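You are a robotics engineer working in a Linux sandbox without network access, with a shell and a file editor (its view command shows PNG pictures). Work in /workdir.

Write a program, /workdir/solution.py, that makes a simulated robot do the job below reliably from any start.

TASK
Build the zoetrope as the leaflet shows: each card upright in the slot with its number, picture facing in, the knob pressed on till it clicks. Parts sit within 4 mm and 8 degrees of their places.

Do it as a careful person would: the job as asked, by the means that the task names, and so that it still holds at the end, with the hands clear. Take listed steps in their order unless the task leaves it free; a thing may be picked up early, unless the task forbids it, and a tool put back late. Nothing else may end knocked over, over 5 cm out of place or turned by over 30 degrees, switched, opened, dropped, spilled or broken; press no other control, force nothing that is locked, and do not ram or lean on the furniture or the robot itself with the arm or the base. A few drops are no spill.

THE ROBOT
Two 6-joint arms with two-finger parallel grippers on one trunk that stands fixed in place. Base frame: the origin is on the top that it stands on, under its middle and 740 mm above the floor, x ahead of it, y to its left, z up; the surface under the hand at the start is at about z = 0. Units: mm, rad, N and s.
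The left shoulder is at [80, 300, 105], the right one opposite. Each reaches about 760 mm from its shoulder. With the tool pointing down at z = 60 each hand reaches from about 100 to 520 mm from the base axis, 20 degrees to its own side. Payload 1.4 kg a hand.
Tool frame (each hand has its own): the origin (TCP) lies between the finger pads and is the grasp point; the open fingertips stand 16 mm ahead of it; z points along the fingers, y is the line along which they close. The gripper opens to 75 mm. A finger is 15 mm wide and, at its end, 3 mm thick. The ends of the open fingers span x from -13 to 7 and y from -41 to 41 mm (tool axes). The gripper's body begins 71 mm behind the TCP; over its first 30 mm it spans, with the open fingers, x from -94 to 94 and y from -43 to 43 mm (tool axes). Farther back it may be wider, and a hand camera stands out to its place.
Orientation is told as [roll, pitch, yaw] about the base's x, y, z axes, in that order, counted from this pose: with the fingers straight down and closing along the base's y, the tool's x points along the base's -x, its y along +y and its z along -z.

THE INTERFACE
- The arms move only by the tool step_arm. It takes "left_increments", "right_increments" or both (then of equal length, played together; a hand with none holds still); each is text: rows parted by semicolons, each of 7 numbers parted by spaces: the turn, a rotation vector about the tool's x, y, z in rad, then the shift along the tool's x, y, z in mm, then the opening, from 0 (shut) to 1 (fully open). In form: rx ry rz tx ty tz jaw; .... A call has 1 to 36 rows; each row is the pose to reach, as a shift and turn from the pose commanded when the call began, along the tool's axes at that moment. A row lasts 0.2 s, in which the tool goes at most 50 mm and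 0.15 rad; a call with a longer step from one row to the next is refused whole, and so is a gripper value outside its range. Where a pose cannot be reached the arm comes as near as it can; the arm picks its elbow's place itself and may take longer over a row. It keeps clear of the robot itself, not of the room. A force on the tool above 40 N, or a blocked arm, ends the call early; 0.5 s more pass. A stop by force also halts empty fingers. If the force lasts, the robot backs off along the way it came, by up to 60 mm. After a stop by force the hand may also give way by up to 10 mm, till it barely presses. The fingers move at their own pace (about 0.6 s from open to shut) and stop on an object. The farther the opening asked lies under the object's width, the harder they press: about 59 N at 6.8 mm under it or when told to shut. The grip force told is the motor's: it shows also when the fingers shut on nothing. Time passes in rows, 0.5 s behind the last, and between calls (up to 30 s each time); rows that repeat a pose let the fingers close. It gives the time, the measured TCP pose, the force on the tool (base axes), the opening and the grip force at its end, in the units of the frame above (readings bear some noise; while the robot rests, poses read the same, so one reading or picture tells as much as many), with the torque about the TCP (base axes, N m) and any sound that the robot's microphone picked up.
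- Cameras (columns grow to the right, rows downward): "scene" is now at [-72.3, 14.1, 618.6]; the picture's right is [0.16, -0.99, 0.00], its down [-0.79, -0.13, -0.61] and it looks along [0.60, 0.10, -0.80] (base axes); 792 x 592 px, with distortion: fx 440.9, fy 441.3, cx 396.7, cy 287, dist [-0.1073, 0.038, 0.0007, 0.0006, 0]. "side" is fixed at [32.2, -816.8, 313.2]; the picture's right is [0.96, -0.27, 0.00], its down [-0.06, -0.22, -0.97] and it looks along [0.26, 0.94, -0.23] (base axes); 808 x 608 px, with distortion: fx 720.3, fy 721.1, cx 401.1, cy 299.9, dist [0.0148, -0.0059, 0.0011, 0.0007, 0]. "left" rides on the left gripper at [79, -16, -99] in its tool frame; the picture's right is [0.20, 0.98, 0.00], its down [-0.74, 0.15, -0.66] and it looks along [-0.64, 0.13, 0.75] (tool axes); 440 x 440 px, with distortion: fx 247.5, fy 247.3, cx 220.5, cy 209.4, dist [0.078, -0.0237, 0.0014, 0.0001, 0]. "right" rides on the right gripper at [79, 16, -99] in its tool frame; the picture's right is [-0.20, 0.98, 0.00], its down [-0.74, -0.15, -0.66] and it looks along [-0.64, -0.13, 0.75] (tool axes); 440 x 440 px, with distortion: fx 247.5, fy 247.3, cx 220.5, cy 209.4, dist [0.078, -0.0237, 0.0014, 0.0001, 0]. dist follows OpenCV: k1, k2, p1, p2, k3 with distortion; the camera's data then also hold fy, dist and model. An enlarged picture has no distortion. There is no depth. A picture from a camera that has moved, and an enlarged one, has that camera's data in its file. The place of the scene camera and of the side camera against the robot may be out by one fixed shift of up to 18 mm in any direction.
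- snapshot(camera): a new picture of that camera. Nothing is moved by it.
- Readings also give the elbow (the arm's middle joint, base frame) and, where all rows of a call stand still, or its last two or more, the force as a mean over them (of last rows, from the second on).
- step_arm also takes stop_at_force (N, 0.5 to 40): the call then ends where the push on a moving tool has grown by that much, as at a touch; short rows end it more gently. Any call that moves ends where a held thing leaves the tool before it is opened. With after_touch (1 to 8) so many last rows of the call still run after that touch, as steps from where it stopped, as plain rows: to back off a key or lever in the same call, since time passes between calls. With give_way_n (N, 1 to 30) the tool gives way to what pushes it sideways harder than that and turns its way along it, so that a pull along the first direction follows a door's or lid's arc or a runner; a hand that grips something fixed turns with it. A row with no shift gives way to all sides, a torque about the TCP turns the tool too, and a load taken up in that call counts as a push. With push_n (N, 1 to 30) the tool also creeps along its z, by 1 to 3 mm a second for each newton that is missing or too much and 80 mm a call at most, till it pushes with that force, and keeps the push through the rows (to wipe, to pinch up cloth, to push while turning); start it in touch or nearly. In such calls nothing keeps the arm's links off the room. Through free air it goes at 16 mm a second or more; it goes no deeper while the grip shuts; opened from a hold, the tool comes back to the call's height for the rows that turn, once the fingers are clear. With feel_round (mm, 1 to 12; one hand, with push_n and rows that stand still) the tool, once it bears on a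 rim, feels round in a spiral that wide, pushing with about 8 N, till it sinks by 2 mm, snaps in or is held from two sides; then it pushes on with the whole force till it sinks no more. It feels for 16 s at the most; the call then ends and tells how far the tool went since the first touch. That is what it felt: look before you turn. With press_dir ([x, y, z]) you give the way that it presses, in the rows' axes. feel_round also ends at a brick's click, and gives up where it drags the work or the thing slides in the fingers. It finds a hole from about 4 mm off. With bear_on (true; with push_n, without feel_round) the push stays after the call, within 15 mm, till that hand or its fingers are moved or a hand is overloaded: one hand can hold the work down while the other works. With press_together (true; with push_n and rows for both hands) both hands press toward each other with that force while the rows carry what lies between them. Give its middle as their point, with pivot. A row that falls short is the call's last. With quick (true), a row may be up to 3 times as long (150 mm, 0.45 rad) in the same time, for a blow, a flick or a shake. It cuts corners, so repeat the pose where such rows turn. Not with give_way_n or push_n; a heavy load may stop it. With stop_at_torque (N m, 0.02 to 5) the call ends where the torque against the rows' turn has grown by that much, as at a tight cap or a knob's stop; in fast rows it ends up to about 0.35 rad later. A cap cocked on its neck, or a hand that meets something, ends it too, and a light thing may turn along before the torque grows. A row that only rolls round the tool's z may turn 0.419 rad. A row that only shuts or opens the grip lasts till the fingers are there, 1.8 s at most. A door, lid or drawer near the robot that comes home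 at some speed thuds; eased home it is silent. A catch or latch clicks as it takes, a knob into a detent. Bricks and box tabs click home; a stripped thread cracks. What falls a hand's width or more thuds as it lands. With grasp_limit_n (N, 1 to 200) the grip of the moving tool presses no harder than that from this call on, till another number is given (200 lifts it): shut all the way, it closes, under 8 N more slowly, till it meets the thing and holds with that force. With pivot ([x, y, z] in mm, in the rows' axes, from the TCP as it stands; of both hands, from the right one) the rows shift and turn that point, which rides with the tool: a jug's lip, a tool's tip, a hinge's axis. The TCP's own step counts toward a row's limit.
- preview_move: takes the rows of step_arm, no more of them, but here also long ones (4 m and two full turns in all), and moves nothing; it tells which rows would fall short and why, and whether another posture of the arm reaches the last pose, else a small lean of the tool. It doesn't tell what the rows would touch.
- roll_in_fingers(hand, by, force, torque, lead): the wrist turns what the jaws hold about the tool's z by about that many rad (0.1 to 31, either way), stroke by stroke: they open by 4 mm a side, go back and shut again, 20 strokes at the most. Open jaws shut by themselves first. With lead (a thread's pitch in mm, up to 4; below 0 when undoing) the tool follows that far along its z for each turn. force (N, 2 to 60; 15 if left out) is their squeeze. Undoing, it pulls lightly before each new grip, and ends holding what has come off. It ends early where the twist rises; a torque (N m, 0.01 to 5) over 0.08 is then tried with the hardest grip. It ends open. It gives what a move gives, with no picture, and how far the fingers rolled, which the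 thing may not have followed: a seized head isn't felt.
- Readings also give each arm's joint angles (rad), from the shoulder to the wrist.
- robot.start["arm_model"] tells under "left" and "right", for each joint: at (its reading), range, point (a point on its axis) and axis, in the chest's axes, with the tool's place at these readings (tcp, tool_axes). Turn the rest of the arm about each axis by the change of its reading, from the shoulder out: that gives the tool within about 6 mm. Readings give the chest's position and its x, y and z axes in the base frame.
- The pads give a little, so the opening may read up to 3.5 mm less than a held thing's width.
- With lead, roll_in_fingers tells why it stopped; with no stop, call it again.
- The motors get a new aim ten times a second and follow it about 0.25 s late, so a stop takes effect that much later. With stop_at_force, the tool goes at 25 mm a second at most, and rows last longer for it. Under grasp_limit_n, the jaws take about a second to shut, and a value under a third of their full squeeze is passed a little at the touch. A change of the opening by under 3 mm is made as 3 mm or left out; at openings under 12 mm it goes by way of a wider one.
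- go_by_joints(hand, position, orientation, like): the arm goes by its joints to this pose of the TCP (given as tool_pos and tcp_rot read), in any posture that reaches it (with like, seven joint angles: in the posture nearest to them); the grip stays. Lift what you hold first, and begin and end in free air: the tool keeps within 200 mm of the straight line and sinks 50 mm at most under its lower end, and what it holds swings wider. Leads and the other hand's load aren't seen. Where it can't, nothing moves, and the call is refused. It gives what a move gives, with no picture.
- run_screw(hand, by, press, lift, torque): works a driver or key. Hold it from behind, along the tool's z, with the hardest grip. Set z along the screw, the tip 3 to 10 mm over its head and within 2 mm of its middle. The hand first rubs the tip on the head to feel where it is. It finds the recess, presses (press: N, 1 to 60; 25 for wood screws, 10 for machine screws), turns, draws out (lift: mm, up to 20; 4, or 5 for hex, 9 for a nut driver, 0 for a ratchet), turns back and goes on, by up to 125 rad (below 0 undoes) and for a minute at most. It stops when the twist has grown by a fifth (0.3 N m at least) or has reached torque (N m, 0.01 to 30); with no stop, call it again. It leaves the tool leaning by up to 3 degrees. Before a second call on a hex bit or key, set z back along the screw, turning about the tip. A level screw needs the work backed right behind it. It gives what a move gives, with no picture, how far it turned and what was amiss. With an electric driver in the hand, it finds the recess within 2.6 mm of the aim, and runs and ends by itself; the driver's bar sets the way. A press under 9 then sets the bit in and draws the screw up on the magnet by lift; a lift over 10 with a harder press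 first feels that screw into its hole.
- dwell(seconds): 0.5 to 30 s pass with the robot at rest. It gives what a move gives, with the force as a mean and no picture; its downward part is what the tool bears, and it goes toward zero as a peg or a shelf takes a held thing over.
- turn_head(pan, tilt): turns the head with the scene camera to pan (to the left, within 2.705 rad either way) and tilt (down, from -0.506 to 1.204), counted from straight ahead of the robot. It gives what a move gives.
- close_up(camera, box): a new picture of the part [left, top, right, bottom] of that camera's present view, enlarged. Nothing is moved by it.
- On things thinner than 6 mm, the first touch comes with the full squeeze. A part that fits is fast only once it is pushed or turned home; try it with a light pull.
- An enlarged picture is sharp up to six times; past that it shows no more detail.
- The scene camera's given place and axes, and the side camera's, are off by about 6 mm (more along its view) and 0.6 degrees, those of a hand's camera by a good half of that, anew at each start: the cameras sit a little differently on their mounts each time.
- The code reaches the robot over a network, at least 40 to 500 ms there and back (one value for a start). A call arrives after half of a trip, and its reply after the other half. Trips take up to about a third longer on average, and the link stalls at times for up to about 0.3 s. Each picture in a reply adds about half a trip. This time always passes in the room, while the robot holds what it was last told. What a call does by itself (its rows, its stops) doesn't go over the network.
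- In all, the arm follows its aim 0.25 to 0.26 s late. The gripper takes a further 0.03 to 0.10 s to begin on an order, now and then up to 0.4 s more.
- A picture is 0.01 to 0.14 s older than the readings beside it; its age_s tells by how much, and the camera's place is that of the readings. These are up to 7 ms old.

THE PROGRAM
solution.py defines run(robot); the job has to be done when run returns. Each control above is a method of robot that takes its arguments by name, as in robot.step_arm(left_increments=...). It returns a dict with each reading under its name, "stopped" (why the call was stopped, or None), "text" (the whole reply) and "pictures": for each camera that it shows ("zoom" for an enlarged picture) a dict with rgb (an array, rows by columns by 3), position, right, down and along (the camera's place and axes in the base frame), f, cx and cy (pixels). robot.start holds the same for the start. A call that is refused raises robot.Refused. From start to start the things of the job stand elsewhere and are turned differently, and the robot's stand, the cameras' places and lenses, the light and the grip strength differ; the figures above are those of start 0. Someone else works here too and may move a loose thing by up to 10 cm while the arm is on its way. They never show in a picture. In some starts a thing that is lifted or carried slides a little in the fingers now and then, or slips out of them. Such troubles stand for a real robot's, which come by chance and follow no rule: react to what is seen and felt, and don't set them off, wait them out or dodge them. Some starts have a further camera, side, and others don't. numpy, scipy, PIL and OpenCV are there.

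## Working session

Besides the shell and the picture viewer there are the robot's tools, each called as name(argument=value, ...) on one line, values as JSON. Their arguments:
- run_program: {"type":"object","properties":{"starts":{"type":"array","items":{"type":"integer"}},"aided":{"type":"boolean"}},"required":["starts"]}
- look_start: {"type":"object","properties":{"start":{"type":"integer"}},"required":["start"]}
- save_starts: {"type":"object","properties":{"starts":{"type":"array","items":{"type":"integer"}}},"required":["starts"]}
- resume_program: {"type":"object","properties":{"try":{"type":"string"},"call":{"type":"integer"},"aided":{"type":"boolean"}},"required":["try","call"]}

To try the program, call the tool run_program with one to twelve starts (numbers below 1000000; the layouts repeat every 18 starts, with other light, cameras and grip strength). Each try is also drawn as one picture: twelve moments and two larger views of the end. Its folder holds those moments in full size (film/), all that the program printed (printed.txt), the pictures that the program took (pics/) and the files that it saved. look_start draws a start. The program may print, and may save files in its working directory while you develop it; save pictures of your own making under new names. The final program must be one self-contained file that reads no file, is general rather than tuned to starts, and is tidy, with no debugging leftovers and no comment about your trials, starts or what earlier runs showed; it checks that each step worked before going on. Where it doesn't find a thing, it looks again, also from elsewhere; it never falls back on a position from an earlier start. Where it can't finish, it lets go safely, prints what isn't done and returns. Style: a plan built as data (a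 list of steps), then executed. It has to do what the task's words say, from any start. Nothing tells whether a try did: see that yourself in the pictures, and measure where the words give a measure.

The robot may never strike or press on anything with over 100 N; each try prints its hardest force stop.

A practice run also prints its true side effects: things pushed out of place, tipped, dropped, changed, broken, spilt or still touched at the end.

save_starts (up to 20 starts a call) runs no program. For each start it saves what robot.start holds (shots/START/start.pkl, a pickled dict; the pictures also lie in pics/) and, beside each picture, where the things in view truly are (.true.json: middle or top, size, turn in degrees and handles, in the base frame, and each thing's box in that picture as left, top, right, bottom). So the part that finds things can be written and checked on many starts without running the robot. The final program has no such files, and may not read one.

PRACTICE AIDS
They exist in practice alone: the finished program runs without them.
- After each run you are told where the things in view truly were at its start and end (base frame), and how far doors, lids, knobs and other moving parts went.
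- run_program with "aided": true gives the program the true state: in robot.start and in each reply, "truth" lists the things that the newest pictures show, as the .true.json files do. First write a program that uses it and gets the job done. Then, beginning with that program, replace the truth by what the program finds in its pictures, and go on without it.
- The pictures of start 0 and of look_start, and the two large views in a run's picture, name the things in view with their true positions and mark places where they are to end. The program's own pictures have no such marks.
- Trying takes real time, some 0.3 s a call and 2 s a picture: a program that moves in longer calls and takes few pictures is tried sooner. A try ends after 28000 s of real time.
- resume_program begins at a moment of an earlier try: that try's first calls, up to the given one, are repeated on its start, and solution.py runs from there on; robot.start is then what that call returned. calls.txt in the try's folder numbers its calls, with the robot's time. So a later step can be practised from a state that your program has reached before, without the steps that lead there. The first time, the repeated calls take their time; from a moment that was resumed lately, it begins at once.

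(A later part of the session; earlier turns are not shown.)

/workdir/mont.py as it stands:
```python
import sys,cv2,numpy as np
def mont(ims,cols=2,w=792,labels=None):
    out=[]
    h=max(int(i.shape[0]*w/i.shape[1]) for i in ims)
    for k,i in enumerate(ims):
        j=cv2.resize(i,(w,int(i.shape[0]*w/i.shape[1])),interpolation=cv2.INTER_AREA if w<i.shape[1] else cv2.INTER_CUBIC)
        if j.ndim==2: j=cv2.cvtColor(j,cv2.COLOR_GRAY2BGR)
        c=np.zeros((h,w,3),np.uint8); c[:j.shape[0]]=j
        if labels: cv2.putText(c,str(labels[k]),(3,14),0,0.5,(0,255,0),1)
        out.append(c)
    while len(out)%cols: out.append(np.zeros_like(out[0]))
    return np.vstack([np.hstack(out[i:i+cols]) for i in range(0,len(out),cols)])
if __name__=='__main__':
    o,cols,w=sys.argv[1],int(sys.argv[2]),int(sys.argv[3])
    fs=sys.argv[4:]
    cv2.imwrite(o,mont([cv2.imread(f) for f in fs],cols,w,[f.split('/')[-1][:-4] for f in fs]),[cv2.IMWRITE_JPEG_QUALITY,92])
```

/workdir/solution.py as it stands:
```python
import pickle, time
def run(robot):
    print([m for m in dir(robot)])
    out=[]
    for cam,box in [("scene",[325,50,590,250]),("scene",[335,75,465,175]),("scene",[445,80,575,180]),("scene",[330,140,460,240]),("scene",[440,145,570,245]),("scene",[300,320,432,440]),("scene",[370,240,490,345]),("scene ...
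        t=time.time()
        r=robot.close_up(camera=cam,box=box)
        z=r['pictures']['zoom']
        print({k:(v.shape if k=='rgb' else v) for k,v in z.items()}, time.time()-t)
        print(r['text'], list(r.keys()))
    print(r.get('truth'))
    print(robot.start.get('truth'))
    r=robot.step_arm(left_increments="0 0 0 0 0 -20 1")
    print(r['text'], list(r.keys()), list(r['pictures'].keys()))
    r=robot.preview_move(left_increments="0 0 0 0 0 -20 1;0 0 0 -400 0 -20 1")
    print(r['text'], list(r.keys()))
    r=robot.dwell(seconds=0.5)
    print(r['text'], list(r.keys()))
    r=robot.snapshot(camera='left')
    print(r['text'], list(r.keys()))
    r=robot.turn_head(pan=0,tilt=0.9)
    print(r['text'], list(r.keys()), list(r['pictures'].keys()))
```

```bash
mkdir -p /workdir/src; cd /workdir; cat > src/a_kin.py <<'E'
import math
import numpy as np
import cv2
from scipy.spatial.transform import Rotation

EX, EY, EZ = np.eye(3)
DOWN = np.diag([-1.0, 1.0, -1.0])


# ---------------------------------------------------------------- geometry

def rot(v):
    return cv2.Rodrigues(np.asarray(v, float))[0]


def rotvec(R):
    return Rotation.from_matrix(R).as_rotvec()


def frame(R=None, p=(0, 0, 0)):
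    T = np.eye(4)
    if R is not None:
        T[:3, :3] = R
    T[:3, 3] = p
    return T


def inv(T):
    return frame(T[:3, :3].T, -T[:3, :3].T @ T[:3, 3])


def apply(T, X):
    return np.asarray(X, float) @ T[:3, :3].T + T[:3, 3]


def norm(v):
    return float(np.linalg.norm(v))


def unit(v):
    return np.asarray(v, float) / max(norm(v), 1e-12)


def wrap(a, period=2 * math.pi):
    return (a + period / 2) % period - period / 2


def tool_axes(heading, lean):
    """Fingers down, closing across the heading, then leaned to point along it."""
    return rot(EZ * heading) @ rot(-EY * lean) @ DOWN


# ---------------------------------------------------------------- arm kinematics

FOOT = {"left": np.array([60.0, 300.0, 105.0]), "right": np.array([60.0, -300.0, 105.0])}
SHOULDER, UPPER, FORE, FORE_BEND, WRIST = 20.0, 264.0, math.hypot(245, 60), math.atan2(60, 245), 74.0
WRIST_TO_TCP = np.array([44.0, 0.0, 166.25])
Q_LOW = np.array([-2.58, -1.535, 0.035, -1.535, -1.535, -2.059])
Q_HIGH = np.array([2.58, 2.059, 3.054, 1.535, 1.535, 2.059])


def joints_of(side, reading):
    s = 1 if side == "left" else -1
    q = reading[side + "_joint angles"]
    return np.array([-s * q[0], q[1], q[3], q[4], s * (q[5] - math.pi / 2), s * q[6]])


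def links(side, q):
    """Shoulder, elbow, the two wrist points, and the tool's frame."""
    turn = rot(EZ * q[0])
    fore = q[1] + q[2] - FORE_BEND
    shoulder = FOOT[side] + turn[:, 0] * SHOULDER
    elbow = shoulder + turn @ [UPPER * math.sin(q[1]), 0, UPPER * math.cos(q[1])]
    wrist = elbow + turn @ [FORE * math.sin(fore), 0, FORE * math.cos(fore)]
    pitched = turn @ rot(EY * (q[1] + q[2] + q[3] - math.pi))
    cross = wrist - pitched[:, 2] * WRIST
    R = pitched @ rot(EX * q[4]) @ rot(EZ * q[5]) @ DOWN
    return shoulder, elbow, wrist, cross, frame(R, cross + R @ WRIST_TO_TCP)


def forward(side, q):
    return links(side, q)[4]


def inverse(side, T):
    """Joint angles for a tool frame (limits not checked), or None beyond the arm's length."""
    R = T[:3, :3]
    w = T[:3, 3] - R @ WRIST_TO_TCP - FOOT[side]
    turn = math.atan2(w[1], w[0])
    M = rot(-EZ * turn) @ R @ DOWN
    pitch, swing, roll = math.atan2(M[0, 2], M[2, 2]), -math.asin(max(-1, min(1, M[1, 2]))), math.atan2(M[1, 0], M[1, 1])
    r = math.hypot(w[0], w[1]) - SHOULDER + WRIST * math.sin(pitch)
    z = w[2] + WRIST * math.cos(pitch)
    c = (r * r + z * z - UPPER ** 2 - FORE ** 2) / (2 * UPPER * FORE)
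    if abs(c) >= 1:
        return None
    bend = math.acos(c)
    q1 = math.atan2(r, z) - math.atan2(FORE * math.sin(bend), UPPER + FORE * c)
    q2 = bend + FORE_BEND
    return np.array([turn, q1, q2, wrap(pitch + math.pi - q1 - q2), swing, roll])


def pose_of(side, reading):
    R = Rotation.from_euler("xyz", reading[side + "_tcp_rot"]).as_matrix() @ DOWN
    return frame(R, reading[side + "_tool_pos"])
E
cat > x1.py <<'E'
import time,os,sys
np.set_printoptions(precision=1,suppress=True,linewidth=200)
def run(robot):
    print(os.getcwd(), os.listdir('.'), os.path.exists('/workdir/src'), sys.version)
    side='right'
    T=frame(tool_axes(0.6,0.35),[370,-60,190])
    def show(tag,r):
        P=pose_of(side,r); q=joints_of(side,r)
        print(tag,r['time_s'],'dp',P[:3,3]-C[:3,3],'dq',1000*(inverse(side,P)-inverse(side,C)),'q-q0',1000*(inverse(side,P)-inverse(side,T)),'F',r[side+'_ft_force'],r['stopped'])
    t=time.time()
    r=robot.go_by_joints(hand=side,position=list(T[:3,3]),orientation=list(Rotation.from_matrix(T[:3,:3]@DOWN).as_euler('xyz')))
    print(time.time()-t)
    C=T.copy()
    print('fk',forward(side,joints_of(side,r))[:3,3]-pose_of(side,r)[:3,3],1000*(inverse(side,pose_of(side,r))-joints_of(side,r)))
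    show('go',r)
    for k in range(4):
        r=robot.dwell(seconds=1); show('dwell',r)
    def step(G,n=1):
        nonlocal C
        D=inv(C)@G
        rows=";".join(" ".join("%.5f"%v for v in [*(rotvec(D[:3,:3])*k/n),*(D[:3,3]*k/n),1]) for k in range(1,n+1))
        C=G.copy()
        return robot.step_arm(**{side+'_increments':rows})
    for ax in (EX,EZ):
      for s in [1,2,3,4,5,4,3,2,1,0]:
        r=step(frame(T[:3,:3],T[:3,3]+ax*s)); show('s%d'%s,r)
      r=robot.dwell(seconds=2); show('dwell',r)
    for d in [(40,0,0),(0,0,0),(0,80,0),(0,0,0),(0,0,40),(0,0,0)]:
        t=time.time()
        r=step(frame(T[:3,:3],T[:3,3]+d),4); show(d,r); print(time.time()-t)
        r=robot.dwell(seconds=0.5); show('dwell',r)
        r=robot.dwell(seconds=2); show('dwell',r)
    for k in range(3):
      for d in [(0,80,0),(-80,80,0),(-80,0,0),(0,0,0)]:
        r=step(frame(rot(EZ*d[0]/200)@T[:3,:3],T[:3,3]+d),4); show(d,r)
    r=robot.dwell(seconds=2); show('dwell',r)
    r=robot.go_by_joints(hand=side,position=list(T[:3,3]),orientation=list(Rotation.from_matrix(T[:3,:3]@DOWN).as_euler('xyz')))
    show('go',r)
E
cat src/a_kin.py x1.py > solution.py
```

```text
(no output)
```

run_program(starts=[0], aided=true)

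```text
start 0: the program ran to its end; ended at 84 s after 59 calls; force stops 0; side effects: none; picture: runs/003_start0/film.png
truly, at the start (base frame, mm): bearing collar middle [144.0, 96.0, 6.0], turned -127.0 degrees; slotted disc middle [237.0, 359.0, 27.0], turned 148.0 degrees; spacer sleeve middle [509.0, 364.0, 26.0], turned 141.0 degrees; picture card middle [260.0, -105.0, 41.0], turned -90.0 degrees; picture card middle [260.0, -177.0, 41.0], turned -90.0 degrees; picture card middle [260.0, -249.0, 41.0], turned -90.0 degrees; picture card middle [260.0, -321.0, 41.0], turned -90.0 degrees; picture card middle [355.0, -105.0, 41.0], turned -90.0 degrees; picture card middle [355.0, -177.0, 41.0], turned -90.0 degrees; picture card middle [355.0, -249.0, 41.0], turned -90.0 degrees; picture card middle [355.0, -321.0, 41.0], turned -90.0 degrees; picture card middle [450.0, -105.0, 41.0], turned -90.0 degrees; picture card middle [450.0, -177.0, 41.0], turned -90.0 degrees; picture card middle [450.0, -249.0, 41.0], turned -90.0 degrees; picture card middle [450.0, -321.0, 41.0], turned -90.0 degrees; top ring middle [435.0, 220.0, 22.0], turned -90.0 degrees
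truly, at the end (base frame, mm): bearing collar middle [144.0, 96.0, 6.0], turned -127.0 degrees; slotted disc middle [237.0, 359.0, 27.0], turned 148.0 degrees; spacer sleeve middle [509.0, 364.0, 26.0], turned 141.0 degrees; picture card middle [260.0, -105.0, 41.0], turned -90.0 degrees; picture card middle [260.0, -177.0, 41.0], turned -90.0 degrees; picture card middle [260.0, -249.0, 41.0], turned -90.0 degrees; picture card middle [260.0, -321.0, 41.0], turned -90.0 degrees; picture card middle [355.0, -105.0, 41.0], turned -90.0 degrees; picture card middle [355.0, -177.0, 41.0], turned -90.0 degrees; picture card middle [355.0, -249.0, 41.0], turned -90.0 degrees; picture card middle [355.0, -321.0, 41.0], turned -90.0 degrees; picture card middle [450.0, -105.0, 41.0], turned -90.0 degrees; picture card middle [450.0, -177.0, 41.0], turned -90.0 degrees; picture card middle [450.0, -249.0, 41.0], turned -90.0 degrees; picture card middle [450.0, -321.0, 41.0], turned -90.0 degrees; top ring middle [435.0, 220.0, 22.0], turned -90.0 degrees
.  -4.3 -5.2] q-q0 [  -1.3   91.3 -308.7  211.7   -4.3   -5.2] F [-5.7, -3.3, -5.0] None
(0, 0, 0) 58.0 dp [-2.4 -3.  -1.8] dq [-1.1  8.4 -8.  23.9 -3.8 -4.2] q-q0 [-1.1  8.4 -8.  23.9 -3.8 -4.2] F [4.9, 3.9, 3.7] None
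0.9406664371490479
dwell 59.2 dp [-0.5 -1.8 -1.7] dq [-1.7  6.  -3.4 10.7 -4.  -5.2] q-q0 [-1.7  6.  -3.4 10.7 -4.  -5.2] F [5.1, 4.0, 4.1] None
dwell 61.8 dp [-0.5 -1.8 -1.7] dq [-1.7  6.  -3.4 10.7 -4.  -5.2] q-q0 [-1.7  6.  -3.4 10.7 -4.  -5.2] F [5.0, 5.0, 3.8] None
(0, 80, 0) 63.3 dp [1.9 3.8 1.9] dq [ -0.6  -2.1  -1.  -17.5  12.4  12.3] q-q0 [ 146.7  306.6 -480.3  159.4  -37.7 -126.4] F [-4.3, -4.7, -3.3] None
(-80, 80, 0) 65.2 dp [-0.7  0.7 -1.5] dq [ 0.4  2.6  2.  -2.1  6.2  7.5] q-q0 [ 314.6   67.8  -99.1  128.2 -215.2 -679.2] F [-1.7, -3.0, -2.2] None
(-80, 0, 0) 66.7 dp [-1.5 -1.9 -0.9] dq [  3.1   5.2  -4.2  16.6 -10.4 -15.9] q-q0 [ 176.5 -213.6  266.1   28.7 -194.2 -563.5] F [3.2, 2.7, 2.7] None
(0, 0, 0) 68.2 dp [ 1.6  0.2 -0.1] dq [  1.1  -2.4   5.   -9.7 -12.8 -19.7] q-q0 [  1.1  -2.4   5.   -9.7 -12.8 -19.7] F [-5.5, -2.9, -4.5] None
(0, 80, 0) 69.7 dp [2.8 3.2 1.5] dq [ -2.9  -6.5   8.7 -24.9  12.1  12.7] q-q0 [ 144.4  302.2 -470.6  152.1  -37.9 -126. ] F [-4.0, -4.1, -3.8] None
(-80, 80, 0) 71.1 dp [ 0.6  2.8 -1.2] dq [-1.3  8.4 -7.1 -7.6 16.  34.6] q-q0 [ 312.9   73.7 -108.2  122.7 -205.4 -652. ] F [2.6, 4.7, 2.0] None
(-80, 0, 0) 72.6 dp [-0.2 -1.6 -1.1] dq [  0.   10.6  -9.7  17.3  -7.9 -11.3] q-q0 [ 173.4 -208.3  260.5   29.4 -191.7 -558.8] F [1.8, 4.7, 3.2] None
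(0, 0, 0) 74.2 dp [ 2.4 -0.3  0.7] dq [ -1.1  -2.    1.6  -8.7 -12.2 -17.5] q-q0 [ -1.1  -2.    1.6  -8.7 -12.2 -17.5] F [-3.8, -3.1, -3.5] None
(0, 80, 0) 75.6 dp [2.9 3.7 2.5] dq [ -1.2  -8.5   8.6 -27.4   9.4  13.3] q-q0 [ 146.1  300.2 -470.6  149.6  -40.7 -125.4] F [-4.9, -6.4, -4.4] None
(-80, 80, 0) 77.2 dp [-0.3  0.7 -1.5] dq [-0.2  3.2  1.3 -4.2  8.6 22.7] q-q0 [ 314.    68.4  -99.8  126.  -212.8 -663.9] F [2.9, 6.1, 3.8] None
(-80, 0, 0) 78.7 dp [-1.1 -1.8 -1. ] dq [  2.    0.6   2.2   8.4  -8.7 -11.7] q-q0 [ 175.3 -218.2  272.5   20.5 -192.4 -559.2] F [2.9, 3.6, 2.4] None
(0, 0, 0) 80.1 dp [2.6 0.9 0.9] dq [  1.6   1.5  -4.   -7.2 -17.1 -30.3] q-q0 [  1.6   1.5  -4.   -7.2 -17.1 -30.3] F [-4.4, -3.2, -3.9] None
dwell 82.8 dp [1.4 1.1 0.9] dq [ 2.8  0.7 -3.4 -4.8 -8.9 -9. ] q-q0 [ 2.8  0.7 -3.4 -4.8 -8.9 -9. ] F [2.2, 0.3, 2.8] None
go 83.7 dp [1.3 0.5 0. ] dq [ 1.5  1.9 -2.  -3.4 -8.2 -7.9] q-q0 [ 1.5  1.9 -2.  -3.4 -8.2 -7.9] F [2.6, 2.3, 3.0] None
```

```bash
cd /workdir; cat $(ls -d runs/* | tail -1)/printed.txt
```

```text
/workdir/runs/003_start0 ['.link', 'solution.py', 'printed.txt', 'pics'] True 3.13.15 (main, Aug  5 2026, 12:25:43) [GCC 15.3.0]
1.0437750816345215
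fk [-0.4  0.2 -0.5] [-1.5 -1.3  0.2 -1.4  0.8  0.1]
go 1.3 dp [-2.1 -1.6 -3.1] dq [-4.7  6.   1.6 11.8 14.6 12.6] q-q0 [-4.7  6.   1.6 11.8 14.6 12.6] F [0.9, 1.2, -1.6] None
dwell 2.9 dp [-2.1 -0.3 -2. ] dq [ 0.7  8.1 -5.6 14.2  6.7  7.5] q-q0 [ 0.7  8.1 -5.6 14.2  6.7  7.5] F [-1.0, -1.4, -2.5] None
dwell 4.5 dp [-2.1 -0.3 -2. ] dq [ 0.7  8.1 -5.6 14.2  6.7  7.5] q-q0 [ 0.7  8.1 -5.6 14.2  6.7  7.5] F [-1.4, -0.4, -2.5] None
dwell 6.2 dp [-2.1 -0.3 -2. ] dq [ 0.7  8.1 -5.6 14.2  6.7  7.5] q-q0 [ 0.7  8.1 -5.6 14.2  6.7  7.5] F [-0.9, -0.5, -2.6] None
dwell 7.8 dp [-2.  -0.3 -2. ] dq [ 0.5  8.5 -6.1 14.3  6.7  7.7] q-q0 [ 0.5  8.5 -6.1 14.3  6.7  7.7] F [-1.3, -1.0, -3.6] None
s1 8.7 dp [-2.8 -0.7 -1.7] dq [ 1.1  2.6  1.1 11.   6.1  6.2] q-q0 [-0.5  6.2 -3.9 12.4  6.7  7.8] F [-2.0, -2.0, -2.6] None
s2 9.5 dp [-1.6 -0.4  0.1] dq [-0.9  2.2 -4.8 10.2  7.7  6.3] q-q0 [ -4.1   9.5 -14.8  12.9   8.8   9.4] F [-4.7, -2.9, -3.4] None
s3 10.4 dp [-1.9  0.3  0.8] dq [ 1.1  0.7 -5.1  9.1  6.9  4.5] q-q0 [ -3.7  11.6 -20.2  13.2   8.6   9.1] F [-5.0, -3.8, -3.7] None
s4 11.2 dp [-2.1 -0.6  0.5] dq [-0.7 -2.  -0.3  7.9  7.2  2.5] q-q0 [ -7.2  12.6 -20.5  13.5   9.4   8.6] F [-4.7, -3.0, -4.3] None
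s5 12.1 dp [-1.7  0.1  0.8] dq [ 0.6 -1.5 -1.7  5.9  5.6  1.3] q-q0 [ -7.5  16.8 -27.1  12.9   8.4   8.9] F [-3.8, -2.7, -4.1] None
s4 12.9 dp [-1.   0.5  0.8] dq [-0.2  2.1 -6.8  7.3  7.6  3.9] q-q0 [ -6.7  16.7 -27.   12.8   9.8  10. ] F [-1.5, -1.2, -0.2] None
s3 13.8 dp [-1.   0.5  0.4] dq [-0.3  3.9 -7.9  8.6  7.7  3.9] q-q0 [ -5.1  14.8 -23.   12.7   9.4   8.5] F [1.2, 1.0, 1.8] None
s2 14.7 dp [-0.1  0.5  0.2] dq [ -1.3   8.1 -13.1  10.6   7.1   4.9] q-q0 [ -4.5  15.3 -23.1  13.3   8.2   7.9] F [3.1, 2.0, 2.9] None
s1 15.5 dp [-0.8  0.5 -1.3] dq [  0.   10.3 -10.8  12.2   7.    6.4] q-q0 [ -1.6  13.9 -15.8  13.5   7.5   7.9] F [5.1, 3.7, 2.2] None
s0 16.4 dp [-0.9 -0.1 -1.9] dq [-1.2 10.8 -9.4 13.3  7.5  7.4] q-q0 [-1.2 10.8 -9.4 13.3  7.5  7.4] F [4.7, 2.0, 3.0] None
dwell 19.0 dp [-1.  -0.1 -1.9] dq [-1.  10.4 -8.9 13.1  7.5  7.3] q-q0 [-1.  10.4 -8.9 13.1  7.5  7.3] F [6.0, 2.9, 3.5] None
s1 19.9 dp [-1.1 -0.2 -2.5] dq [-1.   6.5 -0.7  6.8  7.4  7.3] q-q0 [-1.   8.  -7.  11.6  7.4  7.3] F [1.9, 0.7, -2.7] None
s2 20.8 dp [-1.   0.  -3.1] dq [-0.7  4.2  5.4  1.1  7.2  7. ] q-q0 [-0.7  7.2 -7.2 10.6  7.2  7. ] F [0.1, -0.3, -2.1] None
s3 21.6 dp [ 0.3  0.9 -1.6] dq [-1.3  6.7 -3.4  1.3  8.4  8.6] q-q0 [ -1.3  11.3 -22.3  15.6   8.4   8.6] F [-0.8, -2.2, -3.1] None
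s4 22.5 dp [ 0.4  1.1 -1.8] dq [-1.3  2.5  4.  -5.9  8.9  7.8] q-q0 [ -1.3   8.7 -21.3  13.2   8.9   7.8] F [0.2, -0.6, -1.4] None
s5 23.3 dp [ 0.8  1.5 -1.7] dq [-0.6  2.9  3.3 -7.6  7.6  7.2] q-q0 [ -0.6  10.7 -28.5  16.3   7.6   7.2] F [-2.1, -2.5, -3.3] None
s4 24.2 dp [ 0.7  1.4 -0.7] dq [-0.7  3.9 -2.2 -3.   7.6  7.2] q-q0 [ -0.7  10.1 -27.6  16.1   7.6   7.2] F [-0.7, -1.7, -3.3] None
s3 25.1 dp [0.6 1.4 0.2] dq [-0.5  4.9 -7.5  1.2  7.5  7.1] q-q0 [ -0.5   9.6 -26.4  15.5   7.5   7.1] F [2.1, 0.9, 1.9] None
s2 25.9 dp [-0.2  0.4 -0.8] dq [-1.5  5.8 -5.7  5.5  8.2  7.9] q-q0 [ -1.5   8.9 -18.3  15.    8.2   7.9] F [3.7, 2.5, 3.6] None
s1 26.8 dp [-1.1 -0.1 -1.1] dq [-0.7  6.6 -6.3 10.4  7.2  7.1] q-q0 [ -0.7   8.1 -12.6  15.1   7.2   7.1] F [4.7, 3.4, 2.5] None
s0 27.7 dp [-1.1 -0.6 -1.2] dq [ -1.9   9.7 -10.8  15.7   8.1   9.1] q-q0 [ -1.9   9.7 -10.8  15.7   8.1   9.1] F [5.1, 3.9, 3.1] None
dwell 30.3 dp [-1.  -0.5 -1.2] dq [ -1.9  10.3 -11.7  16.    8.1   9. ] q-q0 [ -1.9  10.3 -11.7  16.    8.1   9. ] F [5.8, 3.8, 3.3] None
(40, 0, 0) 31.8 dp [2.5 1.  0.4] dq [  0.5  -0.2   0.6 -11.3  -7.   -8. ] q-q0 [ -59.6  162.4 -238.1   64.2   13.6   48.5] F [-5.7, -2.6, -4.3] None
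0.9573051929473877
dwell 32.9 dp [1.4 0.3 0.2] dq [ 0.5 -0.8  1.4 -6.6 -5.9 -5.2] q-q0 [ -59.6  161.8 -237.3   68.9   14.7   51.3] F [-2.5, -0.9, -0.7] None
dwell 35.6 dp [1.4 0.3 0.2] dq [ 0.5 -0.8  1.4 -6.6 -5.9 -5.2] q-q0 [ -59.6  161.8 -237.3   68.9   14.7   51.3] F [-2.1, -0.2, 0.1] None
(0, 0, 0) 37.0 dp [-2.1 -0.7 -2.4] dq [-0.3  8.7 -5.1 15.   7.7 10.3] q-q0 [-0.3  8.7 -5.1 15.   7.7 10.3] F [5.1, 3.4, 3.0] None
0.9431145191192627
dwell 38.2 dp [-1.6 -0.4 -2.4] dq [-0.7  9.  -5.2 12.8  7.5  6.9] q-q0 [-0.7  9.  -5.2 12.8  7.5  6.9] F [3.4, 1.8, 1.6] None
dwell 40.8 dp [-1.6 -0.4 -2.4] dq [-0.7  9.  -5.2 12.8  7.5  6.9] q-q0 [-0.7  9.  -5.2 12.8  7.5  6.9] F [4.2, 1.8, 2.0] None
(0, 80, 0) 42.3 dp [2.8 3.2 1.8] dq [ -2.9  -5.3   5.3 -22.8  12.9  14.6] q-q0 [ 144.4  303.4 -473.9  154.1  -37.2 -124. ] F [-4.0, -5.2, -3.9] None
1.011749505996704
dwell 43.4 dp [0.6 1.2 1. ] dq [-1.5 -1.2 -1.1 -5.5  8.6  8.5] q-q0 [ 145.8  307.5 -480.4  171.5  -41.4 -130.2] F [-3.0, -3.7, -2.5] None
dwell 46.1 dp [0.6 1.2 1. ] dq [-1.5 -1.2 -1.1 -5.5  8.6  8.5] q-q0 [ 145.8  307.5 -480.4  171.5  -41.4 -130.2] F [-3.2, -3.1, -1.4] None
(0, 0, 0) 47.5 dp [-1.9 -2.7 -1.3] dq [ -0.5   6.2  -6.3  19.6  -7.6 -11.3] q-q0 [ -0.5   6.2  -6.3  19.6  -7.6 -11.3] F [4.4, 3.4, 2.4] None
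1.0144944190979004
dwell 48.7 dp [-1.1 -1.8 -2.2] dq [-0.4  5.5 -0.9 10.8 -5.3 -6.6] q-q0 [-0.4  5.5 -0.9 10.8 -5.3 -6.6] F [3.9, 3.6, 3.0] None
dwell 51.4 dp [-1.1 -1.8 -2.2] dq [-0.4  5.5 -0.9 10.8 -5.3 -6.6] q-q0 [-0.4  5.5 -0.9 10.8 -5.3 -6.6] F [3.3, 4.9, 3.9] None
(0, 0, 40) 52.8 dp [3.5 1.6 1.2] dq [ -1.5  -1.8   0.8 -16.8  -3.   -4.7] q-q0 [  -1.5   89.2 -304.9  197.9   -3.    -4.7] F [-5.6, -4.2, -3.9] None
0.9710745811462402
dwell 53.9 dp [ 1.5 -0.1  0.8] dq [-1.3  0.3 -3.  -3.  -4.3 -5.2] q-q0 [  -1.3   91.3 -308.7  211.7   -4.3   -5.2] F [-5.3, -2.9, -5.7] None
dwell 56.6 dp [ 1.5 -0.1  0.8] dq [-1.3  0.3 -3.  -3.  -4.3 -5.2] q-q0 [  -1.3   91.3 -308.7  211.7   -4.3   -5.2] F [-5.7, -3.3, -5.0] None
(0, 0, 0) 58.0 dp [-2.4 -3.  -1.8] dq [-1.1  8.4 -8.  23.9 -3.8 -4.2] q-q0 [-1.1  8.4 -8.  23.9 -3.8 -4.2] F [4.9, 3.9, 3.7] None
0.9406664371490479
dwell 59.2 dp [-0.5 -1.8 -1.7] dq [-1.7  6.  -3.4 10.7 -4.  -5.2] q-q0 [-1.7  6.  -3.4 10.7 -4.  -5.2] F [5.1, 4.0, 4.1] None
dwell 61.8 dp [-0.5 -1.8 -1.7] dq [-1.7  6.  -3.4 10.7 -4.  -5.2] q-q0 [-1.7  6.  -3.4 10.7 -4.  -5.2] F [5.0, 5.0, 3.8] None
(0, 80, 0) 63.3 dp [1.9 3.8 1.9] dq [ -0.6  -2.1  -1.  -17.5  12.4  12.3] q-q0 [ 146.7  306.6 -480.3  159.4  -37.7 -126.4] F [-4.3, -4.7, -3.3] None
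(-80, 80, 0) 65.2 dp [-0.7  0.7 -1.5] dq [ 0.4  2.6  2.  -2.1  6.2  7.5] q-q0 [ 314.6   67.8  -99.1  128.2 -215.2 -679.2] F [-1.7, -3.0, -2.2] None
(-80, 0, 0) 66.7 dp [-1.5 -1.9 -0.9] dq [  3.1   5.2  -4.2  16.6 -10.4 -15.9] q-q0 [ 176.5 -213.6  266.1   28.7 -194.2 -563.5] F [3.2, 2.7, 2.7] None
(0, 0, 0) 68.2 dp [ 1.6  0.2 -0.1] dq [  1.1  -2.4   5.   -9.7 -12.8 -19.7] q-q0 [  1.1  -2.4   5.   -9.7 -12.8 -19.7] F [-5.5, -2.9, -4.5] None
(0, 80, 0) 69.7 dp [2.8 3.2 1.5] dq [ -2.9  -6.5   8.7 -24.9  12.1  12.7] q-q0 [ 144.4  302.2 -470.6  152.1  -37.9 -126. ] F [-4.0, -4.1, -3.8] None
(-80, 80, 0) 71.1 dp [ 0.6  2.8 -1.2] dq [-1.3  8.4 -7.1 -7.6 16.  34.6] q-q0 [ 312.9   73.7 -108.2  122.7 -205.4 -652. ] F [2.6, 4.7, 2.0] None
(-80, 0, 0) 72.6 dp [-0.2 -1.6 -1.1] dq [  0.   10.6  -9.7  17.3  -7.9 -11.3] q-q0 [ 173.4 -208.3  260.5   29.4 -191.7 -558.8] F [1.8, 4.7, 3.2] None
(0, 0, 0) 74.2 dp [ 2.4 -0.3  0.7] dq [ -1.1  -2.    1.6  -8.7 -12.2 -17.5] q-q0 [ -1.1  -2.    1.6  -8.7 -12.2 -17.5] F [-3.8, -3.1, -3.5] None
(0, 80, 0) 75.6 dp [2.9 3.7 2.5] dq [ -1.2  -8.5   8.6 -27.4   9.4  13.3] q-q0 [ 146.1  300.2 -470.6  149.6  -40.7 -125.4] F [-4.9, -6.4, -4.4] None
(-80, 80, 0) 77.2 dp [-0.3  0.7 -1.5] dq [-0.2  3.2  1.3 -4.2  8.6 22.7] q-q0 [ 314.    68.4  -99.8  126.  -212.8 -663.9] F [2.9, 6.1, 3.8] None
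(-80, 0, 0) 78.7 dp [-1.1 -1.8 -1. ] dq [  2.    0.6   2.2   8.4  -8.7 -11.7] q-q0 [ 175.3 -218.2  272.5   20.5 -192.4 -559.2] F [2.9, 3.6, 2.4] None
(0, 0, 0) 80.1 dp [2.6 0.9 0.9] dq [  1.6   1.5  -4.   -7.2 -17.1 -30.3] q-q0 [  1.6   1.5  -4.   -7.2 -17.1 -30.3] F [-4.4, -3.2, -3.9] None
dwell 82.8 dp [1.4 1.1 0.9] dq [ 2.8  0.7 -3.4 -4.8 -8.9 -9. ] q-q0 [ 2.8  0.7 -3.4 -4.8 -8.9 -9. ] F [2.2, 0.3, 2.8] None
go 83.7 dp [1.3 0.5 0. ] dq [ 1.5  1.9 -2.  -3.4 -8.2 -7.9] q-q0 [ 1.5  1.9 -2.  -3.4 -8.2 -7.9] F [2.6, 2.3, 3.0] None
```

```bash
cd /workdir; cat > xlib.py <<'E'
import pickle,time
np.set_printoptions(precision=1,suppress=True,linewidth=200)
LOG=open('log.txt','a')
def log(*a): print(*a,file=LOG,flush=True)
class XArm:
    def __init__(s,robot,side):
        s.robot,s.side=robot,side; s.r=robot.start; s.jaw=1.0
        P=pose_of(side,s.r); s.C=P
        p=robot.start['pictures'].get(side) or robot.snapshot(camera=side)['pictures'][side]
        s.p=p
        s.mount=inv(P)@frame(np.array([p['right'],p['down'],p['along']]).T,p['position'])
    def go(s,T):
        s.r=s.robot.go_by_joints(hand=s.side,position=list(T[:3,3]),orientation=list(Rotation.from_matrix(T[:3,:3]@DOWN).as_euler('xyz'))); s.C=T.copy()
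    def move(s,T,joint=False,mm=35,jaw=None,hold=2,**kw):
        if jaw is not None: s.jaw=jaw
        D=inv(s.C)@T
        n=max(1,int(np.ceil(max(norm(D[:3,3])/mm,norm(rotvec(D[:3,:3]))/0.11))))
        if joint:
            a,b=inverse(s.side,s.C),inverse(s.side,T); n=int(n*1.3)+1
            P=[forward(s.side,a+(b-a)*k/n) for k in range(1,n+1)]
        else: P=[s.C@frame(rot(rotvec(D[:3,:3])*k/n),D[:3,3]*k/n) for k in range(1,n+1)]
        return s.play(P+[T]*hold,**kw)
    def play(s,P,**kw):
        for i in range(0,len(P),36):
            rows=";".join(" ".join("%.5f"%v for v in [*rotvec((inv(s.C)@G)[:3,:3]),*(inv(s.C)@G)[:3,3],s.jaw]) for G in P[i:i+36])
            s.r=s.robot.step_arm(**{s.side+'_increments':rows},**kw); s.C=P[i:i+36][-1].copy()
            if s.r['stopped']: log('STOP',s.r['stopped'])
        return s.r
    def viewpose(s,X,az,el,d,off=25):
        R=tool_axes(np.radians(az),np.radians(90-el-off))
        az,el=np.radians([az,el])
        c=np.array(X)-d*np.array([np.cos(az)*np.cos(el),np.sin(az)*np.cos(el),-np.sin(el)])
        return frame(R,c-R@s.mount[:3,3])
    def ok(s,T,m=0.03):
        q=inverse(s.side,T); return q is not None and (q>Q_LOW+m).all() and (q<Q_HIGH-m).all()
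def xproj(p,X):
    Y=(np.atleast_2d(X)-p['position'])@np.array([p['right'],p['down'],p['along']]).T
    K=np.array([[p['f'],0,p['cx']],[0,p.get('fy',p['f']),p['cy']],[0,0,1]])
    return cv2.projectPoints(Y.astype(float),np.zeros(3),np.zeros(3),K,np.array(p.get('dist',np.zeros(5)),float))[0][:,0]
REC=[]
def rec(cam,p,r,tag=''):
    REC.append(dict(cam=cam,p=p,r={k:v for k,v in r.items() if k not in('pictures','text')},tag=tag)); return p
def xzoom(robot,cam,p,X,zoom):
    u=xproj(p,X)[0]; H,W=p['rgb'].shape[:2]; w,h=W/zoom/2,H/zoom/2
    u=np.clip(u,[w,h],[W-w,H-h])
    return robot.close_up(camera=cam,box=[int(u[0]-w),int(u[1]-h),int(u[0]+w),int(u[1]+h)])['pictures']['zoom']
E
cat > x2.py <<'E'
def run(robot):
    L,Rr=XArm(robot,'left'),XArm(robot,'right')
    park={'left':frame(tool_axes(0.9,0.6),[230,520,260]),'right':frame(tool_axes(-0.9,0.6),[230,-520,260])}
    rng=np.random.default_rng(0)
    for A in (L,Rr): A.go(park[A.side])
    for A in (L,Rr):
        n=0
        while n<24:
            X=np.array([355,-170,40])+rng.uniform(-1,1,3)*[60,90,0]
            b=np.degrees(np.arctan2(*(X-FOOT[A.side])[1::-1]))
            T=A.viewpose(X,np.clip(b+rng.uniform(-60,60),-70,70),rng.uniform(25,60),rng.uniform(200,380))
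            if not A.ok(T) or T[2,3]<(215 if T[1,3]>-60 or A is L else 150) or np.hypot(*T[:2,3])<270: continue
            n+=1
            A.move(T,joint=True,hold=4)
            rec(A.side,robot.snapshot(camera=A.side)['pictures'][A.side],A.r,'cal')
        A.move(forward(A.side,np.r_[inverse(A.side,A.C)[0],inverse(A.side,park[A.side])[1:]]),joint=True)
        A.move(park[A.side],joint=True)
    tr={t['name']:t['centre'] for t in robot.start['truth']}
    ps=rec('scene',robot.snapshot(camera='scene')['pictures']['scene'],L.r,'scene')
    if tr['slotted disc'][0]==237:
      for tag,X,views in [('disc',tr['slotted disc'],[(15,60,230,[1.3])]),('slot',[170,345,30],[(15,75,200,[5])]),('slot',[305,375,25],[(15,60,190,[5])]),('sleeve',tr['spacer sleeve'],[(10,50,190,[6]),(10,20,260,[6])]),('ring',tr['top ring'],[(-10,55,220,[1.3,6]),(-10,20,300,[2.5])]),
            ('stand',[360,50,75],[(-40,25,300,[2.5])]),('tip',[360,50,140],[(-40,20,230,[6])]),('knob',[250,80,22],[(-50,25,230,[6]),(-50,55,180,[6])]),('washer',[245,135,22],[(-50,25,200,[6]),(-50,55,180,[6])]),('collar',tr['bearing collar'],[(-60,50,180,[6])])]:
        for az,el,d,zs in views:
            T=L.viewpose(X,az,el,d)
            if not L.ok(T): log('no',tag,az,el,d,inverse('left',T)); continue
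            up=lambda T:forward('left',np.r_[inverse('left',T)[0],inverse('left',park['left'])[1:]])
            L.move(up(T),joint=True,hold=0)
            L.move(T,joint=True,hold=4)
            p=rec('left',robot.snapshot(camera='left')['pictures']['left'],L.r,tag)
            for z in zs: rec('left',xzoom(robot,'left',p,X,z),L.r,tag+'z')
            L.move(up(T),joint=True,hold=0)
      L.move(park['left'],joint=True)
      for A in (L,Rr):
        for j in (1,0.6,0.3,0):
            A.move(A.C,jaw=j,hold=4)
            p=rec(A.side,robot.snapshot(camera=A.side)['pictures'][A.side],A.r,'jaw')
            rec(A.side,robot.close_up(camera=A.side,box=[120,110,320,310])['pictures']['zoom'],A.r,'jawz')
      for X in [tr['slotted disc'],tr['top ring'],[360,50,75],[200,100,10],[310,-140,40],[400,-285,40],tr['spacer sleeve']]:
        rec('scene',xzoom(robot,'scene',ps,X,5),L.r,'scenez')
        rec('side',xzoom(robot,'side',robot.start['pictures']['side'],X,6),L.r,'sidez')
    pickle.dump(REC,open('rec.pkl','wb'))
E
cat src/a_kin.py xlib.py x2.py > solution.py
```

```text
(no output)
```

run_program(starts=[0,3], aided=true)

```text
start 0: the program ran to its end; ended at 285 s after 213 calls; force stops 0; side effects: none; picture: runs/004_start0/film.png
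truly, at the start (base frame, mm): bearing collar middle [144.0, 96.0, 6.0], turned -127.0 degrees; slotted disc middle [237.0, 359.0, 27.0], turned 148.0 degrees; spacer sleeve middle [509.0, 364.0, 26.0], turned 141.0 degrees; picture card middle [260.0, -105.0, 41.0], turned -90.0 degrees; picture card middle [260.0, -177.0, 41.0], turned -90.0 degrees; picture card middle [260.0, -249.0, 41.0], turned -90.0 degrees; picture card middle [260.0, -321.0, 41.0], turned -90.0 degrees; picture card middle [355.0, -105.0, 41.0], turned -90.0 degrees; picture card middle [355.0, -177.0, 41.0], turned -90.0 degrees; picture card middle [355.0, -249.0, 41.0], turned -90.0 degrees; picture card middle [355.0, -321.0, 41.0], turned -90.0 degrees; picture card middle [450.0, -105.0, 41.0], turned -90.0 degrees; picture card middle [450.0, -177.0, 41.0], turned -90.0 degrees; picture card middle [450.0, -249.0, 41.0], turned -90.0 degrees; picture card middle [450.0, -321.0, 41.0], turned -90.0 degrees; top ring middle [435.0, 220.0, 22.0], turned -90.0 degrees
truly, at the end (base frame, mm): bearing collar middle [144.0, 96.0, 6.0], turned -127.0 degrees; slotted disc middle [237.0, 359.0, 27.0], turned 148.0 degrees; spacer sleeve middle [509.0, 364.0, 26.0], turned 141.0 degrees; picture card middle [260.0, -105.0, 41.0], turned -90.0 degrees; picture card middle [260.0, -177.0, 41.0], turned -90.0 degrees; picture card middle [260.0, -249.0, 41.0], turned -90.0 degrees; picture card middle [260.0, -321.0, 41.0], turned -90.0 degrees; picture card middle [355.0, -105.0, 41.0], turned -90.0 degrees; picture card middle [355.0, -177.0, 41.0], turned -90.0 degrees; picture card middle [355.0, -249.0, 41.0], turned -90.0 degrees; picture card middle [355.0, -321.0, 41.0], turned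 -90.0 degrees; picture card middle [450.0, -105.0, 41.0], turned -90.0 degrees; picture card middle [450.0, -177.0, 41.0], turned -90.0 degrees; picture card middle [450.0, -249.0, 41.0], turned -90.0 degrees; picture card middle [450.0, -321.0, 41.0], turned -90.0 degrees; top ring middle [435.0, 220.0, 22.0], turned -90.0 degrees

start 3: the program ran to its end; ended at 169 s after 103 calls; force stops 0; side effects: none; picture: runs/004_start3/film.png
truly, at the start (base frame, mm): bearing collar middle [238.0, 218.0, 16.0], turned 71.0 degrees; slotted disc middle [223.0, 360.0, 27.0], turned 25.0 degrees; spacer sleeve middle [413.0, 368.0, 26.0], turned -174.0 degrees; picture card middle [260.0, -105.0, 41.0], turned -90.0 degrees; picture card middle [260.0, -177.0, 41.0], turned -90.0 degrees; picture card middle [260.0, -249.0, 41.0], turned -90.0 degrees; picture card middle [260.0, -321.0, 41.0], turned -90.0 degrees; picture card middle [355.0, -105.0, 41.0], turned -90.0 degrees; picture card middle [355.0, -177.0, 41.0], turned -90.0 degrees; picture card middle [355.0, -249.0, 41.0], turned -90.0 degrees; picture card middle [355.0, -321.0, 41.0], turned -90.0 degrees; picture card middle [450.0, -105.0, 41.0], turned -90.0 degrees; picture card middle [450.0, -177.0, 41.0], turned -90.0 degrees; picture card middle [450.0, -249.0, 41.0], turned -90.0 degrees; picture card middle [450.0, -321.0, 41.0], turned -90.0 degrees; top ring middle [435.0, 220.0, 22.0], turned -90.0 degrees
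truly, at the end (base frame, mm): bearing collar middle [238.0, 218.0, 16.0], turned 71.0 degrees; slotted disc middle [223.0, 360.0, 27.0], turned 25.0 degrees; spacer sleeve middle [413.0, 368.0, 26.0], turned -174.0 degrees; picture card middle [260.0, -105.0, 41.0], turned -90.0 degrees; picture card middle [260.0, -177.0, 41.0], turned -90.0 degrees; picture card middle [260.0, -249.0, 41.0], turned -90.0 degrees; picture card middle [260.0, -321.0, 41.0], turned -90.0 degrees; picture card middle [355.0, -105.0, 41.0], turned -90.0 degrees; picture card middle [355.0, -177.0, 41.0], turned -90.0 degrees; picture card middle [355.0, -249.0, 41.0], turned -90.0 degrees; picture card middle [355.0, -321.0, 41.0], turned -90.0 degrees; picture card middle [450.0, -105.0, 41.0], turned -90.0 degrees; picture card middle [450.0, -177.0, 41.0], turned -90.0 degrees; picture card middle [450.0, -249.0, 41.0], turned -90.0 degrees; picture card middle [450.0, -321.0, 41.0], turned -90.0 degrees; top ring middle [435.0, 220.0, 22.0], turned -90.0 degrees
```

```bash
cd /workdir; ls runs; cat runs/*/log.txt; df -h . | tail -1
```

```text
002_start0
003_start0
004_start0
004_start3
/dev/vda        252G  1.6G   80G   2% /
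```

```bash
cd /workdir; python3 -c "
import pickle,cv2
from mont import mont
R=pickle.load(open('runs/004_start0/rec.pkl','rb'))
print([(i,r['tag'],r['p']['rgb'].shape[:2]) for i,r in enumerate(R) if r['tag']!='cal' and r['tag'][-1]=='z'])
S=[(i,r) for i,r in enumerate(R) if r['tag'][-1]=='z' and r['cam']=='left' and r['tag']!='jawz']+[(i,r) for i,r in enumerate(R) if r['tag']=='stand']
cv2.imwrite('v/a.jpg',mont([r['p']['rgb'][...,::-1] for i,r in S],4,480,[f'{i} '+r['tag'] for i,r in S]))
S=[(i,r) for i,r in enumerate(R) if r['tag'][:3]=='jaw']
cv2.imwrite('v/b.jpg',mont([r['p']['rgb'][...,::-1] for i,r in S[:8]],4,440,[f'{i} '+r['tag'] for i,r in S]))
"
```

```text
[(50, 'discz', (440, 440)), (52, 'slotz', (440, 440)), (54, 'slotz', (440, 440)), (56, 'sleevez', (440, 440)), (58, 'sleevez', (440, 440)), (60, 'ringz', (440, 440)), (61, 'ringz', (440, 440)), (63, 'ringz', (440, 440)), (65, 'standz', (440, 440)), (67, 'tipz', (440, 440)), (69, 'knobz', (440, 440)), (71, 'knobz', (440, 440)), (73, 'washerz', (440, 440)), (75, 'washerz', (440, 440)), (77, 'collarz', (440, 440)), (79, 'jawz', (440, 440)), (81, 'jawz', (440, 440)), (83, 'jawz', (440, 440)), (85, 'jawz', (440, 440)), (87, 'jawz', (440, 440)), (89, 'jawz', (440, 440)), (91, 'jawz', (440, 440)), (93, 'jawz', (440, 440)), (94, 'scenez', (588, 792)), (95, 'sidez', (609, 808)), (96, 'scenez', (588, 792)), (97, 'sidez', (609, 808)), (98, 'scenez', (588, 792)), (99, 'sidez', (609, 808)), (100, 'scenez', (588, 792)), (101, 'sidez', (609, 808)), (102, 'scenez', (588, 792)), (103, 'sidez', (609, 808)), (104, 'scenez', (588, 792)), (105, 'sidez', (609, 808)), (106, 'scenez', (588, 792)), (107, 'sidez', (609, 808))]
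```

View /workdir/v/a.jpg

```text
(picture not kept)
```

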